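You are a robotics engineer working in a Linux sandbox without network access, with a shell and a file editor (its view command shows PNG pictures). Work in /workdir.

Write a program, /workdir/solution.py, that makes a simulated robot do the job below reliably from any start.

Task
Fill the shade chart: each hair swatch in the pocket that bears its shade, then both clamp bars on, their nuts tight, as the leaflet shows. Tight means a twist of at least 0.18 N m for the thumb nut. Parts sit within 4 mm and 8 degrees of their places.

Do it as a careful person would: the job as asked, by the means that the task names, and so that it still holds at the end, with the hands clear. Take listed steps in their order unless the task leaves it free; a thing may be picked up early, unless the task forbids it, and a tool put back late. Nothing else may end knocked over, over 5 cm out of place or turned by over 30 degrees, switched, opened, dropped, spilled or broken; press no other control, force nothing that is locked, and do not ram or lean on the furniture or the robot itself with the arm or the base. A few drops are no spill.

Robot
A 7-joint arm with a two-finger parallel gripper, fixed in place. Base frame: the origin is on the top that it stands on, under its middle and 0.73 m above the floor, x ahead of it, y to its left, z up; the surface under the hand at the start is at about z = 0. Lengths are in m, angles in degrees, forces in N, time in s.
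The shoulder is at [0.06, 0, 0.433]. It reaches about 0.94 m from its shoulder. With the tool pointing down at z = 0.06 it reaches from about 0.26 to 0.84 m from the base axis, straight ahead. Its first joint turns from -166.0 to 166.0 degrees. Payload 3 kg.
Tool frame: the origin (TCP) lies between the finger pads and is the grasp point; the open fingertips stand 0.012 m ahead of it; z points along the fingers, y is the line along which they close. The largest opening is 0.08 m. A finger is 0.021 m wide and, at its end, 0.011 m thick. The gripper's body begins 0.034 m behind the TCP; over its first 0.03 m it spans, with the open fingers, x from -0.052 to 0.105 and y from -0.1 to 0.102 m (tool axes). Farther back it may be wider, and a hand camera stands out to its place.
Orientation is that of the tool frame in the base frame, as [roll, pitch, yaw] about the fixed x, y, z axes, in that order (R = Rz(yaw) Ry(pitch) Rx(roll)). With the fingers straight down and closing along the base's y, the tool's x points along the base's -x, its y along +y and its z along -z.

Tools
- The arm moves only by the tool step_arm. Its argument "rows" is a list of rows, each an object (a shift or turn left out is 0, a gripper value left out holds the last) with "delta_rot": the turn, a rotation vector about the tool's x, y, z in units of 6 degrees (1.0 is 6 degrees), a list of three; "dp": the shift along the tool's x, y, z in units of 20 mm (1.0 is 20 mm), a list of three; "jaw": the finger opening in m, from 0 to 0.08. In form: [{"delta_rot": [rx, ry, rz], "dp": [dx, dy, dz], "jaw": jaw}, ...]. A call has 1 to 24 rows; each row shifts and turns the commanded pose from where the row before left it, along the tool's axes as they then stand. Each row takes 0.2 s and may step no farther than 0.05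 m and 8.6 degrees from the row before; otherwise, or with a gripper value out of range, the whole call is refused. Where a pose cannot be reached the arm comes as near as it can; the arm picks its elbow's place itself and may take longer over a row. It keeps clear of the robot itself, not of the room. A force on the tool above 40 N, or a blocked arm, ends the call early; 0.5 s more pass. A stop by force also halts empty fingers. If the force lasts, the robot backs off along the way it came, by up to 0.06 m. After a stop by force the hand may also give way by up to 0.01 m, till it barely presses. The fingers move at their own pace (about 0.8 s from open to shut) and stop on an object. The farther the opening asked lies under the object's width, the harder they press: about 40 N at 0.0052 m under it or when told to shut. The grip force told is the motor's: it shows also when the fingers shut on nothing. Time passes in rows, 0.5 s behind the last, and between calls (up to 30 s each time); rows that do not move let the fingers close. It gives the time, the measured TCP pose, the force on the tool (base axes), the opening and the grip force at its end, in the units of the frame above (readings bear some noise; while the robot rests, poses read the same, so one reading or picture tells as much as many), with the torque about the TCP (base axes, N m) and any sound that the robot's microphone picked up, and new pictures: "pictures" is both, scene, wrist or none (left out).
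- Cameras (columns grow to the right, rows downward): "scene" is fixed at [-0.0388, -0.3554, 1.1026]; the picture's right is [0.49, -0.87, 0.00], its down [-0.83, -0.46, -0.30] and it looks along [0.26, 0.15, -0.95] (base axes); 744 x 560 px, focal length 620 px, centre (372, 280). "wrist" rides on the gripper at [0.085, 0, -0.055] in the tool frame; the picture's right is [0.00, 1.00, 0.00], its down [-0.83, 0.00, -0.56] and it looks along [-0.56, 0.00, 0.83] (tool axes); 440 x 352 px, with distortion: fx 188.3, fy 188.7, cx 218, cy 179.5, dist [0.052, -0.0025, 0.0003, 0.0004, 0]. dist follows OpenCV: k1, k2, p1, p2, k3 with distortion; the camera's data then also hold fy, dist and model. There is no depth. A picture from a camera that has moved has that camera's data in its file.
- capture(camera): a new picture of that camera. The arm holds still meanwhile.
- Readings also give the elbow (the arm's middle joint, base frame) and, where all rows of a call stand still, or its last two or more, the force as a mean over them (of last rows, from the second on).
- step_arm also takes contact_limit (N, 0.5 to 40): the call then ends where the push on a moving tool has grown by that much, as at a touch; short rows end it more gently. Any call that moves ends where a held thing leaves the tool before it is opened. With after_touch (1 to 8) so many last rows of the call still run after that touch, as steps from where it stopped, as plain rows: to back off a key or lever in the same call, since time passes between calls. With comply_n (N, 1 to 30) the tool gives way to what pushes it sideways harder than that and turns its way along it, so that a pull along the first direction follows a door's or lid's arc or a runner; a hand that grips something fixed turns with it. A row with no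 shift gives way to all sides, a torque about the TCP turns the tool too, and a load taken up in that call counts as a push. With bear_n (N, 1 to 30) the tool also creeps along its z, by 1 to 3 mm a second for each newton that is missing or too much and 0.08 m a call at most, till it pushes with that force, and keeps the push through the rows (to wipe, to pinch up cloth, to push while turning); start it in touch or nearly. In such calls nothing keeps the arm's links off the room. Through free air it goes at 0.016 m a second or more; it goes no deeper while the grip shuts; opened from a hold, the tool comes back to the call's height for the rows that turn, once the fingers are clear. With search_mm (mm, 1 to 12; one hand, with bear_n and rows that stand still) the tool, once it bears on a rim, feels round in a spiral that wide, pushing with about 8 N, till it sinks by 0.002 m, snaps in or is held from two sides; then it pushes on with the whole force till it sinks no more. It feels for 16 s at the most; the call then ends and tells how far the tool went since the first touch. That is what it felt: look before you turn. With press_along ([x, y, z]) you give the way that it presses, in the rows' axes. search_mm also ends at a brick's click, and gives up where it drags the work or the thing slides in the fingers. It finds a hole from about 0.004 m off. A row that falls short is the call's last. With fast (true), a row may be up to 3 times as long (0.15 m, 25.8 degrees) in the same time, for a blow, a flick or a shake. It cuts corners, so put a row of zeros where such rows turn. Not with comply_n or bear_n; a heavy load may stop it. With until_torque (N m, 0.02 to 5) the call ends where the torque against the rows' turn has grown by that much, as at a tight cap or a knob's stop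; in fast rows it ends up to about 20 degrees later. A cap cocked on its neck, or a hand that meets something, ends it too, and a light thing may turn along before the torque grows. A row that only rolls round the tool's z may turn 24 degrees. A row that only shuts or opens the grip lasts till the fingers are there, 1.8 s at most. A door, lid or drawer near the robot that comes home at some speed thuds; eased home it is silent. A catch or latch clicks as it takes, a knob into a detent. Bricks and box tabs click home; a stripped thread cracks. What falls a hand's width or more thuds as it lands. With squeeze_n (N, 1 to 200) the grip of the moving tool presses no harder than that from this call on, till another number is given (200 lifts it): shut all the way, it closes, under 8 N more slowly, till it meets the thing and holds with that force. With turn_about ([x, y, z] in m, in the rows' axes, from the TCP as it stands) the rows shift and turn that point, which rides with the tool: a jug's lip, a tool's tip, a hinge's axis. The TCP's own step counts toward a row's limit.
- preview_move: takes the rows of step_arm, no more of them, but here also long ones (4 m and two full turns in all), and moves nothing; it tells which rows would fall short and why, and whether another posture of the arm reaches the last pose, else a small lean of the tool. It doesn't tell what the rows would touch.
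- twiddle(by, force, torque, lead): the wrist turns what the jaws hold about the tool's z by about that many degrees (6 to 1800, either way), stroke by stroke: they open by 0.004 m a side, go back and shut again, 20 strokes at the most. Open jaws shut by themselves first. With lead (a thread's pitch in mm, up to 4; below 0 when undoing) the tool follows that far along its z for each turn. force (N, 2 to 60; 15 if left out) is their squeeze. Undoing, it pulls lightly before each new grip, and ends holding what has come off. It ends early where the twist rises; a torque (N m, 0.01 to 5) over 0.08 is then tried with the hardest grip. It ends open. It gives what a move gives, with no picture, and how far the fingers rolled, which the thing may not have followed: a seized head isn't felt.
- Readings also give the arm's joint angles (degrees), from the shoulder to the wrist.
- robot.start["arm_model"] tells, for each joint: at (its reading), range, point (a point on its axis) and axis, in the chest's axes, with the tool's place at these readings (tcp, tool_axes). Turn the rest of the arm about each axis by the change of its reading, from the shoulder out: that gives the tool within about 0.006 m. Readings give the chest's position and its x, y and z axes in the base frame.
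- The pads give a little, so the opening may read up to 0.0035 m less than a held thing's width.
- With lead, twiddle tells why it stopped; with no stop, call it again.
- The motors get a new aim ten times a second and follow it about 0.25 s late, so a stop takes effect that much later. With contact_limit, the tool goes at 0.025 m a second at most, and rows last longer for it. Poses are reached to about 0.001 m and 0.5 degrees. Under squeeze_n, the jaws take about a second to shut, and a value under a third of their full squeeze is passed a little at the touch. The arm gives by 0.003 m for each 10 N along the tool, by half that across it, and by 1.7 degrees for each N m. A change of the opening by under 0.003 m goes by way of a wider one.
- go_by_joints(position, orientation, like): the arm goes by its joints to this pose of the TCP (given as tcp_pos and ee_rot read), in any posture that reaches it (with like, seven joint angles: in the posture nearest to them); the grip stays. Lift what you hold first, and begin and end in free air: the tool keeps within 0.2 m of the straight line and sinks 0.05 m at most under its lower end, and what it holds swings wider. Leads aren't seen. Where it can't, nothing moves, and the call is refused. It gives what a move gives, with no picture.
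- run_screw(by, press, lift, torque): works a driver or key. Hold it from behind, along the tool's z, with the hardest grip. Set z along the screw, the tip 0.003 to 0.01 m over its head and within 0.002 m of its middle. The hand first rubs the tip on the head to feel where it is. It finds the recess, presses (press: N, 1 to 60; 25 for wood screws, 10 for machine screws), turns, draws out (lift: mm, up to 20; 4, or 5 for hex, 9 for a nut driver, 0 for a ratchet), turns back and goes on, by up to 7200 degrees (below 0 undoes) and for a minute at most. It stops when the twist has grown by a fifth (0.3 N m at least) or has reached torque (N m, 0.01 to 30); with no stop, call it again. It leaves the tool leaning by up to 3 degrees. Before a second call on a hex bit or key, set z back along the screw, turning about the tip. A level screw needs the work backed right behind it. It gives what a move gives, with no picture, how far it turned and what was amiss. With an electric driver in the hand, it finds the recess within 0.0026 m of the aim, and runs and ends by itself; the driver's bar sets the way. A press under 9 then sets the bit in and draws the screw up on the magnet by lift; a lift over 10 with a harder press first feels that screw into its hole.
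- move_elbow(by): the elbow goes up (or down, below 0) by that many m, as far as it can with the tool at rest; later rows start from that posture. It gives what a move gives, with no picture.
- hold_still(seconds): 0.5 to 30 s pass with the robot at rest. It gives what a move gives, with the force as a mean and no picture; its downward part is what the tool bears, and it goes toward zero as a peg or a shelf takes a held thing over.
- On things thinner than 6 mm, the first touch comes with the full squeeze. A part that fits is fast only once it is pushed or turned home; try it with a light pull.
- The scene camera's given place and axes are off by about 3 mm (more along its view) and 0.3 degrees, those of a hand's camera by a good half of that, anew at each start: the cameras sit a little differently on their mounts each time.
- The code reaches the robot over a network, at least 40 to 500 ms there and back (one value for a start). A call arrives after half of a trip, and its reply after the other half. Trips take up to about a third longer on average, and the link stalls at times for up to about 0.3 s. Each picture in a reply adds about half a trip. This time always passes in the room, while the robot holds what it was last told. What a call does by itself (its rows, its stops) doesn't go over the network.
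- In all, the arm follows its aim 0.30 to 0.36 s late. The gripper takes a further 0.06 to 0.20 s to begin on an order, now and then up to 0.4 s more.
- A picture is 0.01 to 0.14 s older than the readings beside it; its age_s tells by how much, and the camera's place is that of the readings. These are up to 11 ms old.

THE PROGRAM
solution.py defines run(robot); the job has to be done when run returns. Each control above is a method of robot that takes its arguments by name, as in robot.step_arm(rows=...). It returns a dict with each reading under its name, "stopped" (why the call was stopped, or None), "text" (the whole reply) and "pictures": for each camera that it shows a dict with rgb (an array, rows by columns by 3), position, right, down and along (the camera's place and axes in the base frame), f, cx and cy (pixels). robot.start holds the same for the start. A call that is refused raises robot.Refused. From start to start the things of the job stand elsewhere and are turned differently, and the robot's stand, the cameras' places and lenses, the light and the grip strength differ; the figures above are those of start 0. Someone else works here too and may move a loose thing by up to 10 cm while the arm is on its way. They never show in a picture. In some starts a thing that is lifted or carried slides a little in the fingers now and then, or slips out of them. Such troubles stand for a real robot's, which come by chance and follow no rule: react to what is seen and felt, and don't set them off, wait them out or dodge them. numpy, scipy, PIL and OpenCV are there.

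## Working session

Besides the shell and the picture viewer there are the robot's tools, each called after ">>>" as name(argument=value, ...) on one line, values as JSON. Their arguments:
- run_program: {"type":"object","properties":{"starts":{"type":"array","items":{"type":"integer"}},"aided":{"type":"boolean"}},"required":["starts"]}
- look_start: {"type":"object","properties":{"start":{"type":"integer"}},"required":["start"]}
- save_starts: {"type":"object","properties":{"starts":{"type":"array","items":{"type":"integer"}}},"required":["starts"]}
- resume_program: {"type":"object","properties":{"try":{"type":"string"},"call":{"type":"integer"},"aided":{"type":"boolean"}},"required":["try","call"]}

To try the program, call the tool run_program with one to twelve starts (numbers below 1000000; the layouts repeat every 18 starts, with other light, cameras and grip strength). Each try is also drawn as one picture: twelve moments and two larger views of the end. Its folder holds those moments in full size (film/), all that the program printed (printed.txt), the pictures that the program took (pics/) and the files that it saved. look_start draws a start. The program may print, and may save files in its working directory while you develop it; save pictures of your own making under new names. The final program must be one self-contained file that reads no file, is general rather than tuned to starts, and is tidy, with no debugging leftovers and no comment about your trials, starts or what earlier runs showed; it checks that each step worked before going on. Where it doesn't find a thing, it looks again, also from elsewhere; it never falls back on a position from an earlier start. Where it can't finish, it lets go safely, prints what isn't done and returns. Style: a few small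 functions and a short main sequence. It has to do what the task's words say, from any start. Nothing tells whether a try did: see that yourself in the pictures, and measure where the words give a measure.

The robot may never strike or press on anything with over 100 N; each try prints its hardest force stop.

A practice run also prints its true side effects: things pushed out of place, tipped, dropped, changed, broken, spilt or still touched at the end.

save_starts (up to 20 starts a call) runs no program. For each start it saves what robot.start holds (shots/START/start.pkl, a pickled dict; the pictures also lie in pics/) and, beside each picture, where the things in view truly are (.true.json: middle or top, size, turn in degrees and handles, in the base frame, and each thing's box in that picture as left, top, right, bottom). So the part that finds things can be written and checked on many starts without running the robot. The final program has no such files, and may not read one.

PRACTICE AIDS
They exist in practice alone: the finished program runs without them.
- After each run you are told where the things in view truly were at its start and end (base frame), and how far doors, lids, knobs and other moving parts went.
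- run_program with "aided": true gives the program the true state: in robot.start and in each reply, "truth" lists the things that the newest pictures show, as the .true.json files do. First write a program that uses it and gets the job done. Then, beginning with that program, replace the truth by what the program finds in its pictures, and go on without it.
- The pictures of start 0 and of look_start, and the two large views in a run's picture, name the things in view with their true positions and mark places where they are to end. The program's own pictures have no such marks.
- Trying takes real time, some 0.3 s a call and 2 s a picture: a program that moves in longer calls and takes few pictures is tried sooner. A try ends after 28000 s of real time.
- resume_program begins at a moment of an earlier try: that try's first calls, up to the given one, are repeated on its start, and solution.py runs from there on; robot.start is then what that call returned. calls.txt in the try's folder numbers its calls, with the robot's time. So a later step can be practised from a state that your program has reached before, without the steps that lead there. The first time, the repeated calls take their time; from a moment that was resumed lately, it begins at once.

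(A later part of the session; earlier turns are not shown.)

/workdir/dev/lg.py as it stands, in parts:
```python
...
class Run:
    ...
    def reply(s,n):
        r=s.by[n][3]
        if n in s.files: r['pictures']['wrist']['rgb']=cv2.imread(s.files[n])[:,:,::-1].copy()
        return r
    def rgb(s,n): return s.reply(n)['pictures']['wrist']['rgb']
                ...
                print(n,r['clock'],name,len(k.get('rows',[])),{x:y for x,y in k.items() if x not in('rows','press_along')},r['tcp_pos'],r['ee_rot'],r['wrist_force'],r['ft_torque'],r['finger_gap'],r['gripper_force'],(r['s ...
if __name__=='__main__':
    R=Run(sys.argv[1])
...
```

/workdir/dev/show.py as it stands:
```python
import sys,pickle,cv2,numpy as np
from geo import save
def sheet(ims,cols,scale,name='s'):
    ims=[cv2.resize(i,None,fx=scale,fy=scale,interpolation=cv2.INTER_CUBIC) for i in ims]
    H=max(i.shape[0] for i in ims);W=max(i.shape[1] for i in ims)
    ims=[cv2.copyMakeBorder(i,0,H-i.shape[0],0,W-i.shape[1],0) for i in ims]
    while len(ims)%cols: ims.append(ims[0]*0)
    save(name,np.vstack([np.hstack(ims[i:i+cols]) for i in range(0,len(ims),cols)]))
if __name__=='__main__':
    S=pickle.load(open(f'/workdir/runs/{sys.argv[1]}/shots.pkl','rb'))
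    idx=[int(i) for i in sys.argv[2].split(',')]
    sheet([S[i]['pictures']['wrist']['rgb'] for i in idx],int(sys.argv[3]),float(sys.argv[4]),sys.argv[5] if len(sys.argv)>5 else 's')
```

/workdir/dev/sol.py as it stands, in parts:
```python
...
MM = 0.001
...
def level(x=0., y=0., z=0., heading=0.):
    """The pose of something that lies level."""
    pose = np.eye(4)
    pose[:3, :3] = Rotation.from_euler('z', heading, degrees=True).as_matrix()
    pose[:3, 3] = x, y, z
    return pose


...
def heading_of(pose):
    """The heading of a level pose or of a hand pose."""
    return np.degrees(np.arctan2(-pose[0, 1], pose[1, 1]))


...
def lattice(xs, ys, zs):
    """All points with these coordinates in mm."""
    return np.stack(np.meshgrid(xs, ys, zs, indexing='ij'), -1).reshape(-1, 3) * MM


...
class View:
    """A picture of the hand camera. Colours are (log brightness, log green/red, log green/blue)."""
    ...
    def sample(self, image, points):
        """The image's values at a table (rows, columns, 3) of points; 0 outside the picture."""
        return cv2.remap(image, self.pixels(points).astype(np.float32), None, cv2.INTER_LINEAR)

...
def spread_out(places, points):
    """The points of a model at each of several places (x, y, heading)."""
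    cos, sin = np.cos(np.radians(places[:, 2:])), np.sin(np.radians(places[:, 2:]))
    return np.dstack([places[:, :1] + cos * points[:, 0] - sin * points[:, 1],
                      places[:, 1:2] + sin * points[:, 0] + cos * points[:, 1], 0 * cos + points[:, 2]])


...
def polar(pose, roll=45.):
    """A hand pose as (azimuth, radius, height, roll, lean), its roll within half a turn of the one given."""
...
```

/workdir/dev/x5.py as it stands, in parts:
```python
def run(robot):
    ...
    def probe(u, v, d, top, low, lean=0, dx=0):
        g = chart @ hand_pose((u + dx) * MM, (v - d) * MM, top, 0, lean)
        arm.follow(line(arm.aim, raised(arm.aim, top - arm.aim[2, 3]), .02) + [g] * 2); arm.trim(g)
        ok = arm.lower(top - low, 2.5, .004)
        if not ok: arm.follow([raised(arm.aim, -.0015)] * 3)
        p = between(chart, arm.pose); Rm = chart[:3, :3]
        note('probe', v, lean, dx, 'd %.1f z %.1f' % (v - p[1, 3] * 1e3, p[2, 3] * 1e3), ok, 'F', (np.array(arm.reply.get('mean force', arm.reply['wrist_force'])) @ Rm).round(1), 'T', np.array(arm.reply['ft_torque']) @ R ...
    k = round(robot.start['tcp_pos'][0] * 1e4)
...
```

>>> run_program(starts=[0,1,16,8])

```text
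start 0: the program ran to its end; ended at 428 s after 168 calls; force stops 0; side effects: none; picture: runs/015_start0/film.png
truly, at the start (base frame, m): black hair swatch middle [0.376, 0.142, 0.009], turned -85.0 degrees; brown hair swatch middle [0.427, -0.365, 0.009], turned -110.0 degrees; gold hair swatch middle [0.24, 0.251, 0.009], turned -122.0 degrees; cream hair swatch middle [0.117, -0.306, 0.009], turned -91.0 degrees; grey hair swatch middle [0.285, -0.54, 0.009], turned -79.0 degrees; orange hair swatch middle [0.4, 0.227, 0.009], turned -93.0 degrees; red hair swatch middle [0.064, -0.451, 0.009], turned -108.0 degrees; purple hair swatch middle [0.253, -0.359, 0.009], turned -81.0 degrees; blue hair swatch middle [0.437, 0.305, 0.009], turned -97.0 degrees; green hair swatch middle [0.2, -0.418, 0.009], turned -119.0 degrees; clamp bar middle [0.35, 0.107, 0.006], turned -3.0 degrees; clamp bar middle [0.279, -0.31, 0.006], turned -10.0 degrees; thumb nut middle [0.5, 0.17, 0.009], turned -96.0 degrees; thumb nut middle [0.353, -0.465, 0.009], turned -70.0 degrees; leaflet middle [0.593, -0.145, 0.133], turned -100.0 degrees
truly, at the end (base frame, m): black hair swatch middle [0.354, 0.014, 0.019], turned -100.0 degrees; brown hair swatch middle [0.427, -0.365, 0.009], turned -110.0 degrees; gold hair swatch middle [0.24, 0.251, 0.009], turned -122.0 degrees; cream hair swatch middle [0.117, -0.306, 0.009], turned -91.0 degrees; grey hair swatch middle [0.285, -0.54, 0.009], turned -79.0 degrees; orange hair swatch middle [0.4, 0.227, 0.009], turned -93.0 degrees; red hair swatch middle [0.064, -0.451, 0.009], turned -108.0 degrees; pink hair swatch middle [0.184, 0.129, 0.009], turned -81.0 degrees; purple hair swatch middle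 [0.253, -0.359, 0.009], turned -81.0 degrees; blue hair swatch middle [0.437, 0.305, 0.009], turned -97.0 degrees; teal hair swatch middle [0.136, 0.31, 0.009], turned -77.0 degrees; green hair swatch middle [0.2, -0.418, 0.009], turned -119.0 degrees; clamp bar middle [0.35, 0.107, 0.006], turned -3.0 degrees; clamp bar middle [0.279, -0.31, 0.006], turned -10.0 degrees; thumb nut middle [0.5, 0.17, 0.009], turned -96.0 degrees; thumb nut middle [0.353, -0.465, 0.009], turned -70.0 degrees
swatch 2: there is no room for the fingers
swatch 2: there is no room for the fingers
swatch 2: there is no room for the fingers
swatch 2: there is no room for the fingers
swatch 2: there is no room for the fingers
swatch 2: there is no room for the fingers
swatch 2: there is no room for the fingers
swatch 2: there is no room for the fingers
line 1056, in run
    try: _run(_Spy(robot))
         ~~~~^^^^^^^^^^^^^
  File "solution.py", line 1016, in run
    fill(bench, seat)
    ~~~~^^^^^^^^^^^^^
  File "solution.py", line 1008, in fill
    raise Setback(f'{seat.name} could not be fitted')
<run_path>.Setback: swatch 2 could not be fitted

start 1: the program ran to its end; ended at 900 s after 417 calls; force stops 0; side effects: none; picture: runs/015_start1/film.png
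truly, at the start (base frame, m): black hair swatch middle [0.364, 0.127, 0.009], turned -112.0 degrees; brown hair swatch middle [0.339, -0.362, 0.009], turned -85.0 degrees; cream hair swatch middle [0.233, -0.333, 0.009], turned -123.0 degrees; grey hair swatch middle [0.332, -0.536, 0.009], turned -101.0 degrees; orange hair swatch middle [0.4, 0.227, 0.009], turned -93.0 degrees; red hair swatch middle [0.065, -0.453, 0.009], turned -104.0 degrees; pink hair swatch middle [0.243, 0.14, 0.009], turned -105.0 degrees; purple hair swatch middle [0.375, -0.464, 0.009], turned -111.0 degrees; blue hair swatch middle [0.528, 0.26, 0.009], turned -109.0 degrees; teal hair swatch middle [0.341, 0.34, 0.009], turned -120.0 degrees; green hair swatch middle [0.211, -0.46, 0.009], turned -64.0 degrees; clamp bar middle [0.356, 0.102, 0.006], turned -8.0 degrees; clamp bar middle [0.279, -0.31, 0.006], turned -10.0 degrees; thumb nut middle [0.479, 0.176, 0.009], turned -74.0 degrees; thumb nut middle [0.446, -0.427, 0.009], turned -112.0 degrees; leaflet middle [0.593, -0.145, 0.133], turned -100.0 degrees
truly, at the end (base frame, m): black hair swatch middle [0.354, 0.015, 0.019], turned -101.0 degrees; brown hair swatch middle [0.346, -0.023, 0.019], turned -100.0 degrees; gold hair swatch middle [0.339, -0.062, 0.019], turned -98.0 degrees; cream hair swatch middle [0.326, -0.136, 0.019], turned -99.0 degrees; grey hair swatch middle [0.319, -0.173, 0.019], turned -100.0 degrees; orange hair swatch middle [0.313, -0.21, 0.019], turned -100.0 degrees; red hair swatch middle [0.25, 0.033, 0.019], turned -100.0 degrees; pink hair swatch middle [0.243, -0.003, 0.019], turned -102.0 degrees; purple hair swatch middle [0.236, -0.041, 0.019], turned -101.0 degrees; blue hair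 swatch middle [0.223, -0.117, 0.019], turned -98.0 degrees; teal hair swatch middle [0.216, -0.154, 0.019], turned -100.0 degrees; green hair swatch middle [0.209, -0.191, 0.019], turned -100.0 degrees; clamp bar middle [0.359, -0.102, 0.035], turned 80.0 degrees; clamp bar middle [0.256, -0.42, 0.006], turned -65.0 degrees; thumb nut middle [0.479, 0.176, 0.009], turned -74.0 degrees; thumb nut middle [0.446, -0.427, 0.009], turned -112.0 degrees
swatch 9: it did not go in
near bar: there is no room to come and go
near bar: there is no room to come and go
near bar: there is no room to come and go
near bar: there is no room to come and go
near bar: there is no room to come and go
near bar: there is no room to come and go
near bar: there is no room to come and go
~~~^^^^^^^^^^^^^^^^^^^^^^^^^^^^^^^^^^^^^^^^^^^^^^^^
  File "solution.py", line 722, in go
    raise Setback(f'the arm did not get there: {arm.reply["stopped"]}')
<run_path>.Setback: the arm did not get there: stopped in row 7: the held thing left the tool; the commanded pose is now the measured one

start 16: the program ran to its end; ended at 845 s after 449 calls; force stops 0; side effects: none; picture: runs/015_start16/film.png
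truly, at the start (base frame, m): black hair swatch middle [0.237, 0.416, 0.009], turned -49.0 degrees; brown hair swatch middle [0.498, -0.017, 0.009], turned -84.0 degrees; gold hair swatch middle [-0.081, 0.296, 0.009], turned -60.0 degrees; cream hair swatch middle [0.308, -0.164, 0.009], turned -26.0 degrees; grey hair swatch middle [0.608, -0.143, 0.009], turned -33.0 degrees; orange hair swatch middle [0.099, 0.421, 0.009], turned -47.0 degrees; red hair swatch middle [0.429, -0.267, 0.009], turned -82.0 degrees; pink hair swatch middle [0.032, 0.293, 0.009], turned -64.0 degrees; purple hair swatch middle [0.526, -0.106, 0.009], turned -56.0 degrees; blue hair swatch middle [0.093, 0.532, 0.009], turned -66.0 degrees; teal hair swatch middle [-0.026, 0.44, 0.009], turned -27.0 degrees; green hair swatch middle [0.4, -0.197, 0.009], turned -80.0 degrees; clamp bar middle [0.169, 0.338, 0.006], turned 35.0 degrees; clamp bar middle [0.417, -0.021, 0.006], turned 35.0 degrees; thumb nut middle [0.215, 0.487, 0.009], turned -76.0 degrees; thumb nut middle [0.59, -0.022, 0.009], turned -18.0 degrees
truly, at the end (base frame, m): black hair swatch middle [0.24, 0.26, 0.019], turned -55.0 degrees; brown hair swatch middle [0.261, 0.228, 0.019], turned -55.0 degrees; gold hair swatch middle [0.283, 0.197, 0.019], turned -54.0 degrees; cream hair swatch middle [0.326, 0.135, 0.018], turned 125.0 degrees; grey hair swatch middle [0.348, 0.104, 0.019], turned -54.0 degrees; orange hair swatch middle [0.369, 0.073, 0.019], turned -55.0 degrees; red hair swatch middle [0.154, 0.2, 0.019], turned -55.0 degrees; pink hair swatch middle [0.174, 0.169, 0.019], turned -55.0 degrees; purple hair swatch middle [0.196, 0.139, 0.019], turned -57.0 degrees; blue hair swatch middle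 [0.24, 0.075, 0.019], turned -54.0 degrees; teal hair swatch middle [0.261, 0.044, 0.019], turned -55.0 degrees; green hair swatch middle [0.283, 0.012, 0.019], turned -53.0 degrees; clamp bar middle [0.327, 0.182, 0.035], turned -55.0 degrees; clamp bar middle [0.514, -0.08, 0.006], turned -10.0 degrees; thumb nut middle [0.215, 0.487, 0.009], turned -76.0 degrees; thumb nut middle [0.59, -0.022, 0.009], turned -18.0 degrees
swatch 4: the arm did not get there: stopped in row 8: the held thing left the tool; the commanded pose is now the measured one
swatch 4: it does not lie where it was seen
near bar: there is no room to come and go
near bar: there is no room to come and go
near bar: there is no room to come and go
near bar: there is no room to come and go
near bar: there is no room to come and go
near bar: there is no room to come and go
near bar: there is no room to come and go
near bar: there is no room to come and go
line 1056, in run
    try: _run(_Spy(robot))
         ~~~~^^^^^^^^^^^^^
  File "solution.py", line 1016, in run
    fill(bench, seat)
    ~~~~^^^^^^^^^^^^^
  File "solution.py", line 1008, in fill
    raise Setback(f'{seat.name} could not be fitted')
<run_path>.Setback: near bar could not be fitted

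start 8: the program ran to its end; ended at 1061 s after 509 calls; force stops 0; side effects: none; picture: runs/015_start8/film.png
truly, at the start (base frame, m): black hair swatch middle [0.455, 0.203, 0.009], turned -84.0 degrees; brown hair swatch middle [0.3, -0.291, 0.009], turned -119.0 degrees; cream hair swatch middle [0.174, -0.271, 0.009], turned -77.0 degrees; grey hair swatch middle [0.436, -0.424, 0.009], turned -122.0 degrees; orange hair swatch middle [0.376, 0.288, 0.009], turned -87.0 degrees; red hair swatch middle [0.259, -0.46, 0.009], turned -81.0 degrees; pink hair swatch middle [0.258, 0.256, 0.009], turned -126.0 degrees; purple hair swatch middle [0.319, -0.211, 0.009], turned -110.0 degrees; blue hair swatch middle [0.471, 0.382, 0.009], turned -98.0 degrees; teal hair swatch middle [0.273, 0.415, 0.009], turned -106.0 degrees; green hair swatch middle [0.119, -0.347, 0.009], turned -74.0 degrees; clamp bar middle [0.358, 0.19, 0.006], turned -10.0 degrees; clamp bar middle [0.28, -0.239, 0.006], turned -10.0 degrees; thumb nut middle [0.55, 0.238, 0.009], turned -87.0 degrees; thumb nut middle [0.484, -0.348, 0.009], turned -111.0 degrees; leaflet middle [0.589, -0.072, 0.133], turned -100.0 degrees
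truly, at the end (base frame, m): black hair swatch middle [0.353, 0.086, 0.019], turned -101.0 degrees; brown hair swatch middle [0.346, 0.048, 0.019], turned -100.0 degrees; gold hair swatch middle [0.34, 0.011, 0.019], turned -101.0 degrees; cream hair swatch middle [0.326, -0.065, 0.019], turned -99.0 degrees; grey hair swatch middle [0.319, -0.101, 0.019], turned -101.0 degrees; orange hair swatch middle [0.312, -0.138, 0.019], turned -102.0 degrees; red hair swatch middle [0.25, 0.104, 0.019], turned -100.0 degrees; pink hair swatch middle [0.243, 0.067, 0.019], turned -100.0 degrees; purple hair swatch middle [0.236, 0.028, 0.019], turned -99.0 degrees; blue hair swatch middle [0.223, -0.046, 0.019], turned -100.0 degrees; teal hair swatch middle [0.216, -0.083, 0.019], turned -99.0 degrees; green hair swatch middle [0.209, -0.12, 0.019], turned -100.0 degrees; clamp bar middle [0.412, 0.295, 0.006], turned 40.0 degrees; clamp bar middle [0.361, -0.033, 0.035], turned 80.0 degrees; thumb nut middle [0.55, 0.238, 0.009], turned -87.0 degrees; thumb nut middle [0.484, -0.348, 0.009], turned -111.0 degrees
swatch 7: the arm did not get there: stopped in row 8: the held thing left the tool; the commanded pose is now the measured one
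swatch 7: it does not lie where it was seen
swatch 7: it did not go in
near bar: there is no room to come and go
near bar: there is no room to come and go
near bar: there is no room to come and go
near bar: there is no room to come and go
near bar: there is no room to come and go
near bar: there is no room to come and go
near bar: there is no room to come and go
near bar: there is no room to come and go
line 1056, in run
    try: _run(_Spy(robot))
         ~~~~^^^^^^^^^^^^^
  File "solution.py", line 1016, in run
    fill(bench, seat)
    ~~~~^^^^^^^^^^^^^
  File "solution.py", line 1008, in fill
    raise Setback(f'{seat.name} could not be fitted')
<run_path>.Setback: near bar could not be fitted
```

```bash
cd /workdir/runs; for d in 015_start1 015_start16 015_start8; do echo $d; awk '/=====/{printf "\n%s %s%s ",$2,$(NF-1),$NF} / grip /{printf "g%s ",$(NF-2)} /gripped/{printf "w%.1f ",$NF*1000} /step swatch/{printf "s%.2f ",$NF} /slide/{sub(/.*slide /,"");sub(/expected/,"e");printf "d%s ",$0} /lowered/{sub(/.*lowered /,"");sub(/\].*/,"]");printf "L%s ",$0} /felt|pushed|SOUND|PREVIEW/{sub(/^\[[^]]*\] /,"");printf "%s ",substr($0,1,70)} /SETBACK/{printf "SB@%s ",$2} /END/{print}' $d/log.txt | tr -s ' ' | cut -c1-330; done
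```

```text
015_start1

26 swatch1 w16.5 d0.0 e [0.46 0.03] g0 w16.7 s0.13 d0.8 e [ 0.05 -0.13] L[-1.07 -0.04 5.8 ] felt [ 0.83 -0.84 -0.2 ] stopped in row 4: it sank and bears again, o 
62 swatch2 w68.6 d0.0 e [-0.55 -0.47] g0 w17.0 s0.10 d1.1 e [0.88 0.54] L[ 0.97 -0.32 6.2 ] felt [-1.43 -1.02 -0.1 ] stopped in row 4: it sank and bears again, o 
96 swatch3 g0 w17.1 s0.14 d-0.9 e [-0.53 -1.08] L[ 0.06 -0.98 1.6 ] 
112 swatch4 g0 w16.8 s0.13 d0.1 e [-0.33 -0.34] L[ 0.24 -0.81 4.8 ] felt [-0.36 -1.21 0.2 ] stopped in row 4: it sank and bears again, o 
130 swatch5 g0 w16.8 s0.13 d-0.1 e [0.12 0.32] L[-0.01 -0.39 4.4 ] felt [ 0.09 -1.49 -0.3 ] None 
150 swatch6 g0 w17.1 s0.14 d0.9 e [-0.2 -0.01] L[-0.47 0.1 5.9 ] felt [ 1.73 -0.8 -0.2 ] None 
171 swatch7 g0 w16.9 s0.13 d-0.1 e [-0.07 0.52] L[-0.58 -0.21 4.8 ] felt [ 0.22 -1.51 -0. ] stopped in row 4: it sank and bears again, o 
189 swatch8 w17.0 d0.0 e [-0.19 -0.38] g0 w16.9 s0.13 d0.1 e [-0.23 0.55] L[ 0.27 -0.97 3.8 ] felt [ 2.67 -1.37 1. ] None 
220 swatch9 g0 w16.8 s0.12 d1.8 e [ 0.25 -0.83] L[-0.41 0. 12.2 ] felt [ 4.19 -2.9 5. ] stopped in row 4: it sank and bears again, o SB@238 g0 w16.7 s0.14 d1.5 e [-0.04 0.47] L[-0.2 -0.84 6. ] felt [ 1.1 -1.34 -0.2 ] stopped in row 4: it sank and bears again, o 
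263 swatch10 g0 w17.1 s0.13 d0.7 e [-0.39 0.87] L[-0.29 -0.84 4.2 ] felt [-0.29 -1.24 -0.2 ] stopped in row 4: it sank and bears again, o 
280 swatch11 g0 w16.5 s0.12 d-0.3 e [-0.42 0.4 ] L[-0.52 -0.79 3.9 ] felt [-0.12 -1.39 -0. ] stopped in row 4: it sank and bears again, o 
299 swatch12 g0 w16.7 s0.15 d0.5 e [ 0.07 -0.01] L[-0.49 0.05 6. ] felt [ 1.11 -1.65 -0.1 ] stopped in row 4: it sank and bears again, o 
317 farbar g2 w15.5 d-0.5 e [-0.22 -0.4 ] L[-0.52 -0.29 -0.3 ] pushed [-0.52 -0.29 -0.3 ] [-0.3, 0.5, 2.7] [0.06, -0.01, -0.01] 
335 nearbar g10 w15.0 d0.2 e [0.09 0.49] SB@344 g7 w14.9 d-0.4 e [-0.36 -0.11] SB@355 g7 w14.9 d-0.9 e [-0.78 -0.25] SB@368 g7 w14.9 d-0.3 e [-0.38 0.31] SB@381 g7 w14.8 d-0.1 e [-0.01 0.32] SB@392 g7 w14.9 d-0.1 e [-0.13 -0.16] SB@404 g7 w14.7 d-0.8 e [-0.29 -0.12] SB@415 w0.0 [ 417 900.0] END real 1313.7465 cpu 42.1523
015_start16

26 swatch1 w16.8 d0.0 e [-0.34 -0.96] g0 w16.9 s0.10 d-0.7 e [-0.13 -0.04] L[-0.06 -1.09 4.3 ] felt [ 0.84 -0.99 -0.2 ] stopped in row 4: it sank and bears again, o 
66 swatch2 g3 w16.7 s0.12 d-0.3 e [-0.66 -1.66] L[-0.08 -0.78 4. ] felt [ 1.02 -1.28 0. ] None 
85 swatch3 g2 w16.7 s0.14 d0.4 e [1.31 0.38] L[ 0.77 -0.33 4.1 ] felt [ 0.87 -0.73 0.1 ] stopped in row 4: it sank and bears again, o 
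104 swatch4 g5 w16.9 s0.12 d0.5 e [ 0.5 -0.74] SB@115 SB@123 g0 w16.7 s0.16 d-0.3 e [0.11 0.3 ] L[0.48 0.83 6.1 ] felt [ 0.38 -0.47 -0.6 ] stopped in row 4: it sank and bears again, o 
156 swatch5 g0 w17.1 s0.16 d-0.5 e [ 0.2 -0.04] L[0.29 0.36 5.2 ] felt [ 2.59 -0.14 -0.3 ] stopped in row 4: it sank and bears again, o 
176 swatch6 g0 w16.9 s0.15 d-0.1 e [-1.12 0.38] L[0.7 0.84 6.5 ] felt [ 1.5 -0.06 -0.2 ] stopped in row 4: it sank and bears again, o 
195 swatch7 g2 w16.7 s0.13 d-0.5 e [-0.78 -0.95] L[0.42 0.91 5.8 ] felt [ 1.42 -0.89 -0. ] stopped in row 4: it sank and bears again, o 
214 swatch8 w68.9 d0.0 e [0.05 0.1 ] g2 w16.8 s0.16 d1.0 e [0.51 1.53] L[-0.57 -0.09 5.8 ] felt [1.03 0.11 0.1 ] stopped in row 4: it sank and bears again, or i 
245 swatch9 g0 w16.3 s0.13 d-0.9 e [-0.24 -0.45] L[0.27 0.84 6.3 ] felt [ 0.97 -0.46 0.6 ] None 
264 swatch10 g0 w16.8 s0.13 d0.9 e [ 1.01 -0.68] L[-0.19 -0.44 5. ] felt [ 1.11 0.06 -0.1 ] stopped in row 4: it sank and bears again, o 
286 swatch11 g0 w16.9 s0.16 d-0.6 e [-1.86 1.56] L[ 1.05 -0.65 4.1 ] felt [ 2.75 0.95 -0.5 ] None 
308 swatch12 g0 w16.9 s0.14 d-1.0 e [-1.23 -1.19] L[-0.7 -0.02 5.9 ] felt [ 1. -1.02 0.1 ] stopped in row 4: it sank and bears again, o 
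329 farbar g0 w15.5 d-0.4 e [-0.69 0.34] L[ 0.93 -0.22 22.2 ] felt [ 1.43 -1.92 -0.9 ] stopped in row 4: it sank and bears again, o pushed [ 1.13 -2.12 -0.8 ] [-0.9, 0.8, 0.6] [0.16, 0.11, 0.13] 
351 nearbar g9 w14.9 d-0.1 e [ 0.05 -0.04] SB@358 g5 w14.7 d-0.3 e [-0.36 -0.47] SB@371 g5 w15.0 d-0.2 e [-0.14 1.29] SB@384 g5 w14.9 d-1.0 e [-0.74 -0.85] SB@397 g5 w14.8 d0.1 e [ 0.24 -1.05] SB@410 g5 w15.1 d0.4 e [ 0.55 -0.42] SB@421 g5 w14.8 d-0.5 e [-0.39 1.5 ] SB@432 g5 w15.1 d-0.9 e [-0.53 0.64] SB@445 [ 449 844.9] END re
015_start8

26 swatch1 w16.8 d0.0 e [-1.06 1.02] g0 w16.8 s0.11 d-0.4 e [ 0.45 -0.26] L[-0.34 -0.54 4.1 ] felt [-0.34 0.16 0.2 ] stopped in row 4: it sank and bears again, o 
65 swatch2 g0 w16.6 s0.11 d-0.8 e [-0.73 -1. ] L[ 0.01 -0.19 0.1 ] 
86 swatch3 w68.4 d0.0 e [-0.11 0.71] g0 w16.7 s0.12 d0.1 e [ 0.2 -0.24] L[-0.47 0.33 4.5 ] felt [ 0.43 -0.47 -0.2 ] stopped in row 4: it sank and bears again, o 
123 swatch4 w16.8 d0.0 e [-0.09 0.48] g0 w17.1 s0.11 d-0.8 e [-0.04 -0.78] L[-0.07 0.15 4.8 ] felt [ 0.03 -0.15 -0.6 ] stopped in row 4: it sank and bears again, o 
154 swatch5 g0 w17.2 s0.13 d0.4 e [ 0.08 -0.35] L[-0.14 -0.29 4.4 ] felt [ 0.66 0.01 -0.2 ] stopped in row 4: it sank and bears again, o 
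171 swatch6 g0 w16.7 s0.15 d1.1 e [-0.06 -1. ] L[ 0.79 -0.83 4.2 ] felt [ 0.89 -0.03 0.1 ] None 
192 swatch7 g0 w16.8 s0.15 d-1.1 e [-0.94 -0.71] SB@201 SB@209 g0 w17.0 s0.16 d2.3 e [ 0.57 -0.01] L[-0. -0.93 7.9 ] felt [ 1.8 -0.83 2.8 ] stopped in row 4: it sank and bears again, o SB@242 g0 w16.8 s0.15 d-1.4 e [-0.41 1.11] L[-1.54 1.44 6.1 ] felt [ 0.66 -0.16 0.3 ] stopped in row 4: it sank and bears again, o 
267 swatch8 w16.9 d0.0 e [0.95 0.02] g0 w16.8 s0.15 d-0.2 e [ 0.04 -1.87] L[1.28 0.6 6.1 ] felt [ 1.08 0.1 -0.2 ] stopped in row 4: it sank and bears again, o 
301 swatch9 w16.8 d0.0 e [-0.08 -0.12] g0 w16.8 s0.12 d0.4 e [-0.15 0.82] L[ 0.11 -0.23 3.9 ] felt [-0.19 -0.63 -0.2 ] stopped in row 4: it sank and bears again, o 
332 swatch10 g0 w16.7 s0.15 d2.8 e [ 1.22 -1.05] L[0.66 0.8 9.7 ] felt [ 1.16 -0.7 1. ] stopped in row 4: it sank and bears again, o 
352 swatch11 g0 w16.9 s0.14 d-0.1 e [-0. 0.56] L[ 0.25 -0.3 1.3 ] 
373 swatch12 g0 w16.9 s0.16 d-0.7 e [-0.44 -0.76] L[0.7 1.29 5.9 ] felt [ 1.5 -0.51 -0.2 ] stopped in row 4: it sank and bears again, o 
391 farbar g0 w15.3 d0.6 e [0.48 0.81] L[-2.01 0.5 23.7 ] felt [ 0.39 -0.4 -0.6 ] stopped in row 4: it sank and bears again, o pushed [ 0.39 -0.4 -0.6 ] [0.4, -0.6, 3.0] [-0.35, 0.04, -0.03] 
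410 nearbar g9 w15.1 d0.2 e [ 0.2 -0.22] SB@419 g6 w15.1 d-0.3 e [-0.18 -0.65] SB@432 g6 w14.7 d-0.4 e [-0.67 1.23] SB@443 g6 w15.2 d-1.0 e [-0.81 -0.39] SB@456 g6 w14.7 d-0.3 e [-0.25 -0.79] SB@469 g6 w15.0 d-0.0 e [-0.07 -0.07] SB@482 g6 w15.0 d1.1 e [0.83 0.13] SB@492 g6 w14.8 d-0.5 e [-0.89 1.19] SB@505 [ 509 1061.3] END rea
```

```bash
cd /workdir/dev; python - <<'E'
from lg import Run
for name in ('015_start1','015_start16','015_start8'):
    R=Run('/workdir/runs/'+name)
    for i,(n,nm,k,r) in enumerate(R.log):
        if r.get('stopped') and 'left the tool' in r['stopped']:
            print(name,n,r['clock'],r['tcp_pos'],r['finger_gap'],len(k['rows']),r['stopped'][:20],[l for l in r['text'].split('\n') if 'sound' in l or 'hear' in l],'from',[e[3]['tcp_pos'] for e in R.log[i-3:i] if 'tcp_pos' in e[3]][-1], [m for m in R.files if n<m<n+32])
E
sed -n '/swatch 4/,/swatch 5/p' ../runs/015_start16/log.txt | grep -E "seen|SETB|grip"; sed -n '/swatch 7/,/swatch 8/p' ../runs/015_start8/log.txt | grep -E "seen|SETB|grip|carr"; sed -n '/swatch 9/,/swatch 10/p' ../runs/015_start1/log.txt | grep -E "seen|SETB|grip|carr"; sed -n '/swatch 10/,/swatch 11/p' ../runs/015_start8/log.txt | grep -E "seen|SETB|grip|carr"
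```

```text
015_start1 417 900.0 [0.2691, -0.4453, 0.0883] 0.0002 12 stopped in row 7: th [] from [0.2678, -0.4458, 0.0176] []
015_start16 115 226.2 [0.3542, -0.0721, 0.0908] 0.0 16 stopped in row 8: th [] from [0.3251, -0.1269, 0.0204] [121, 123, 125, 127, 129, 131, 133, 135, 137, 144, 146]
015_start8 201 449.7 [0.3083, -0.4158, 0.0915] 0.0001 24 stopped in row 8: th [] from [0.3007, -0.453, 0.0205] [207, 209, 211, 213, 215, 217, 219, 221, 224, 231]
[ 106  214.2] seen swatch [ 320.15 -137.64] 61.625 0.9199 None
[ 106  214.2] grip 5 20.0 0.024
[ 113  223.7] gripped 0.0169
[ 115  226.2] SETBACK swatch 4 the arm did not get there: stopped in row 8: the held thing left the tool; the commanded pose is now the measured one
[ 123  240.6] SETBACK swatch 4 it does not lie where it was seen
[ 137  273.4] seen swatch [ 382.46 -107.3 ] 67.0 0.9067 None
[ 137  273.4] grip 0 20.0 0.03
[ 144  283.3] gripped 0.0167
[ 194  438.6] seen swatch [ 287.61 -455.11] 6.625 0.9028 None
[ 194  438.6] grip 0 20.0 0.03
[ 199  446.8] gripped 0.0168
[ 201  449.7] SETBACK swatch 7 the arm did not get there: stopped in row 8: the held thing left the tool; the commanded pose is now the measured one
[ 209  465.5] SETBACK swatch 7 it does not lie where it was seen
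[ 224  501.4] seen swatch [ 293.09 -452.85] 2.625 0.979 None
[ 224  501.4] grip 0 20.0 0.03
[ 231  512.9] gripped 0.017
[ 235  520.9] carried 0.017
[ 242  537.4] SETBACK swatch 7 it did not go in
[ 248  550.1] seen swatch [411.39 296.52] 38.375 0.9264 None
[ 248  550.1] grip 0 20.0 0.03
[ 255  561.3] gripped 0.0168
[ 257  566.0] carried 0.0168
[ 222  503.0] seen swatch [ 399.59 -471.86] -20.875 0.9668 None
[ 222  503.0] grip 0 20.0 0.03
[ 229  514.4] gripped 0.0168
[ 231  520.4] carried 0.0163
[ 238  542.7] SETBACK swatch 9 it did not go in
[ 244  555.3] seen swatch [316.35 216.18] 41.625 0.9805 None
[ 244  555.3] grip 0 20.0 0.03
[ 251  566.5] gripped 0.0167
[ 253  571.4] carried 0.0167
[ 334  728.8] seen swatch [498.27 380.04] -5.75 0.976 None
[ 334  728.8] grip 0 20.0 0.03
[ 340  738.8] gripped 0.0167
[ 342  745.1] carried 0.0167
```

```bash
cd /workdir/dev; python - <<'E'
from lg import Run
from show import sheet
import numpy as np
A,B,C=(Run('/workdir/runs/015_start%d'%k) for k in (1,16,8))
ims=[]
for R,n in ((B,106),(B,137),(B,113),(B,144),(B,146),(A,229),(A,231),(C,231),(C,235),(C,340),(C,342),(C,257)):
    im=R.rgb(n)[40:280,140:300] ; ims.append((np.clip(im/np.percentile(im,97),0,1)*255).astype(np.uint8))
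sheet(ims,6,1.7,'s1')
E
```

```text
(no output)
```

View /workdir/dev/s1.png

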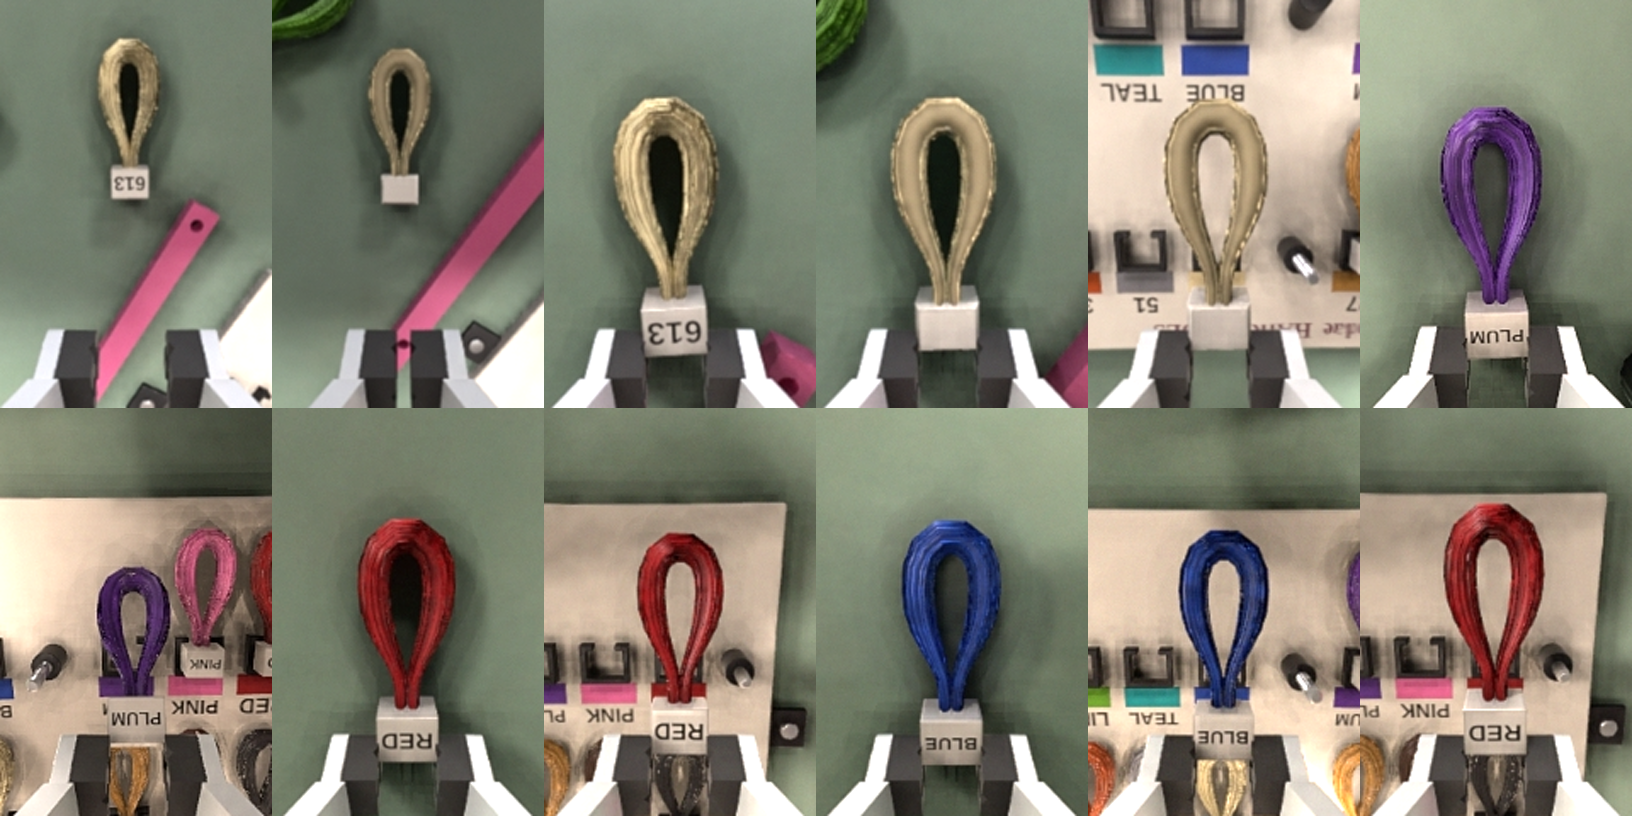

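```bash
cd /workdir/dev; cat > t6.py <<'E'
from sol import *
from lg import Run
import re
def pairs(name):
    R=Run('/workdir/runs/'+name);L=open(R.dir+'/log.txt').read().split('\n');out=[];g=None;seat=None;d=None
    for l in L:
        m=re.match(r'\[\s*(\d+)\s+[\d.]+\] (\S+) ?(.*)',l)
        if not m: continue
        n,w,rest=int(m[1]),m[2],m[3]
        if w=='=====': seat=rest
        if w=='gripped': g=n
        if w=='slide': d=rest
        if w=='carried': out.append((seat,g,n,d))
    return R,out
def scan(v,img,pose,ins,outs,reach=.004):
    sh=np.arange(-reach,reach,.0001);pl=np.column_stack([pose[:2,3]+sh[:,None]*pose[:2,0],np.full(len(sh),heading_of(pose))])
    st=gaussian_filter1d((v.sample(img,spread_out(pl,ins))-v.sample(img,spread_out(pl,outs))).mean(1),3)
    return round(sh[st.argmax()]*1e3,1),round(float(st.max()),2)
if __name__=='__main__':
  for name in ('015_start1','015_start8','015_start16'):
    R,P=pairs(name);m=R.bench['mount']
    for seat,g,c,d in P:
        if 'swatch' not in seat: continue
        v=View(R.reply(g),m);lean=polar(v.tool)[4];tx={20:12.3,25:11.6,30:11,10:13.3,38:9.6}[min((20,25,30,10,38),key=lambda x:abs(x-lean))]
        ly=level(*v.tool[:2,3],0,heading_of(v.tool))@level(-tx*MM);b=v.colour[...,0].copy();ys=np.linspace(-6,6,25);y2=[-8,-7.5,-7,-6.5,-6,6,6.5,7,7.5,8]
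        r=R.by[g][3]
        print(name[4:],seat[7:],round(lean),'z%.1f'%(v.tool[2,3]*1e3),d.split()[0],'far',scan(v,b,ly,lattice([6.4],ys,[18]),lattice([7.6],ys,[18])),'bot',scan(v,b,ly,lattice([-6.4],y2,[2]),lattice([-7.6],y2,[2])),'F',np.round(np.array(r['mean force'])@ly[:3,:3],1))
E
python t6.py
```

```text
start1 1 20 z20.1 0.8 far (np.float64(0.6), 0.77) bot (np.float64(0.7), 0.38) F [0.  0.2 0.1]
start1 2 20 z20.1 1.1 far (np.float64(1.1), 0.16) bot (np.float64(1.4), 0.33) F [-0.  -0.2  0.1]
start1 3 20 z20.6 -0.9 far (np.float64(-1.1), 0.78) bot (np.float64(-1.2), 0.52) F [ 0.1 -0.   0.3]
start1 4 20 z19.2 0.1 far (np.float64(-0.0), 0.68) bot (np.float64(-0.2), 0.57) F [0.1 0.1 0.3]
start1 5 20 z20.6 -0.1 far (np.float64(-0.4), 0.92) bot (np.float64(-0.8), 0.66) F [ 0.1 -0.2  0.3]
start1 6 20 z21.0 0.9 far (np.float64(0.7), 0.84) bot (np.float64(0.5), 0.71) F [-0.1  0.   0. ]
start1 7 20 z19.9 -0.1 far (np.float64(-0.4), 0.96) bot (np.float64(-0.8), 0.68) F [-0.1 -0.1 -0.1]
start1 8 20 z20.9 0.1 far (np.float64(-0.1), 0.74) bot (np.float64(3.2), 0.15) F [-0.1  0.2  0. ]
start1 9 20 z20.2 1.8 far (np.float64(1.6), 0.69) bot (np.float64(1.6), 0.28) F [-0.1  0.   0. ]
start1 9 20 z20.3 1.5 far (np.float64(1.2), 0.86) bot (np.float64(3.9), 0.12) F [-0.3 -0.   0.1]
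start1 10 20 z20.1 0.7 far (np.float64(0.7), 0.54) bot (np.float64(0.5), 0.44) F [-0.2 -0.1  0. ]
start1 11 20 z19.7 -0.3 far (np.float64(-0.4), 0.55) bot (np.float64(-0.6), 0.6) F [-0.1 -0.2  0.2]
start1 12 20 z19.8 0.5 far (np.float64(0.3), 1.03) bot (np.float64(-0.1), 0.55) F [-0.1  0.1  0. ]
start8 1 20 z20.3 -0.4 far (np.float64(-0.5), 0.39) bot (np.float64(3.9), 0.15) F [ 0.2 -0.2 -0.3]
start8 2 20 z20.5 -0.8 far (np.float64(-0.9), 0.69) bot (np.float64(-1.1), 0.33) F [-0.1  0.1  0.2]
start8 3 20 z19.6 0.1 far (np.float64(-0.0), 0.31) bot (np.float64(0.3), 0.24) F [-0.1 -0.   0.2]
start8 4 20 z19.3 -0.8 far (np.float64(-0.8), 0.28) bot (np.float64(-0.2), 0.22) F [ 0.1 -0.2  0. ]
start8 5 20 z20.3 0.4 far (np.float64(0.3), 0.63) bot (np.float64(3.9), 0.16) F [-0.2 -0.2  0.4]
start8 6 20 z20.9 1.1 far (np.float64(0.8), 0.88) bot (np.float64(0.3), 0.64) F [ 0.2 -0.   0.1]
start8 7 20 z21.2 2.3 far (np.float64(2.0), 0.95) bot (np.float64(1.6), 0.54) F [-0.1 -0.2 -0.3]
start8 7 20 z19.3 -1.4 far (np.float64(-1.6), 0.82) bot (np.float64(-1.8), 0.54) F [-0.   0.  -0.1]
start8 8 20 z20.2 -0.2 far (np.float64(-0.5), 0.89) bot (np.float64(-0.7), 0.53) F [0.1 0.  0.2]
start8 9 20 z20.5 0.4 far (np.float64(0.3), 0.36) bot (np.float64(3.9), 0.16) F [ 0.1  0.1 -0. ]
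start8 10 20 z20.3 2.8 far (np.float64(2.6), 0.86) bot (np.float64(2.2), 0.67) F [-0.   0.1 -0.3]
start8 11 20 z20.6 -0.1 far (np.float64(-0.2), 0.76) bot (np.float64(-0.5), 0.57) F [0.1 0.  0.1]
start8 12 20 z20.0 -0.7 far (np.float64(-0.9), 0.99) bot (np.float64(-1.4), 0.56) F [ 0.  -0.1  0. ]
start16 1 20 z20.2 -0.7 far (np.float64(-0.6), 0.25) bot (np.float64(-0.9), 0.25) F [-0.1 -0.1  0.3]
start16 2 10 z19.5 -0.3 far (np.float64(-0.5), 0.51) bot (np.float64(-0.8), 0.34) F [ 0.   0.1 -0. ]
start16 3 30 z21.8 0.4 far (np.float64(0.4), 0.64) bot (np.float64(0.1), 0.36) F [ 0.  0. -0.]
start16 4 20 z21.2 -0.3 far (np.float64(-0.6), 0.95) bot (np.float64(0.2), 0.47) F [-0.1  0.2 -0. ]
start16 5 20 z20.7 -0.5 far (np.float64(-0.8), 0.88) bot (np.float64(-1.4), 0.39) F [ 0.2  0.1 -0.1]
start16 6 20 z20.0 -0.1 far (np.float64(-0.3), 0.76) bot (np.float64(-0.8), 0.61) F [-0.1 -0.2 -0.2]
start16 7 30 z22.8 -0.5 far (np.float64(-0.5), 0.68) bot (np.float64(1.3), 0.3) F [-0.2 -0.3  0.1]
start16 8 30 z21.7 1.0 far (np.float64(0.9), 0.78) bot (np.float64(0.4), 0.58) F [-0.2 -0.2  0.4]
start16 9 20 z20.2 -0.9 far (np.float64(-1.1), 0.85) bot (np.float64(-1.7), 0.66) F [ 0.  -0.1  0.1]
start16 10 20 z21.2 0.9 far (np.float64(0.7), 0.4) bot (np.float64(0.5), 0.43) F [-0.1 -0.3  0.3]
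start16 11 20 z20.4 -0.6 far (np.float64(-0.9), 0.91) bot (np.float64(-1.4), 0.57) F [ 0.  -0.1  0. ]
start16 12 20 z19.3 -1.0 far (np.float64(-1.3), 0.75) bot (np.float64(-1.4), 0.27) F [-0.1 -0.   0.1]
```

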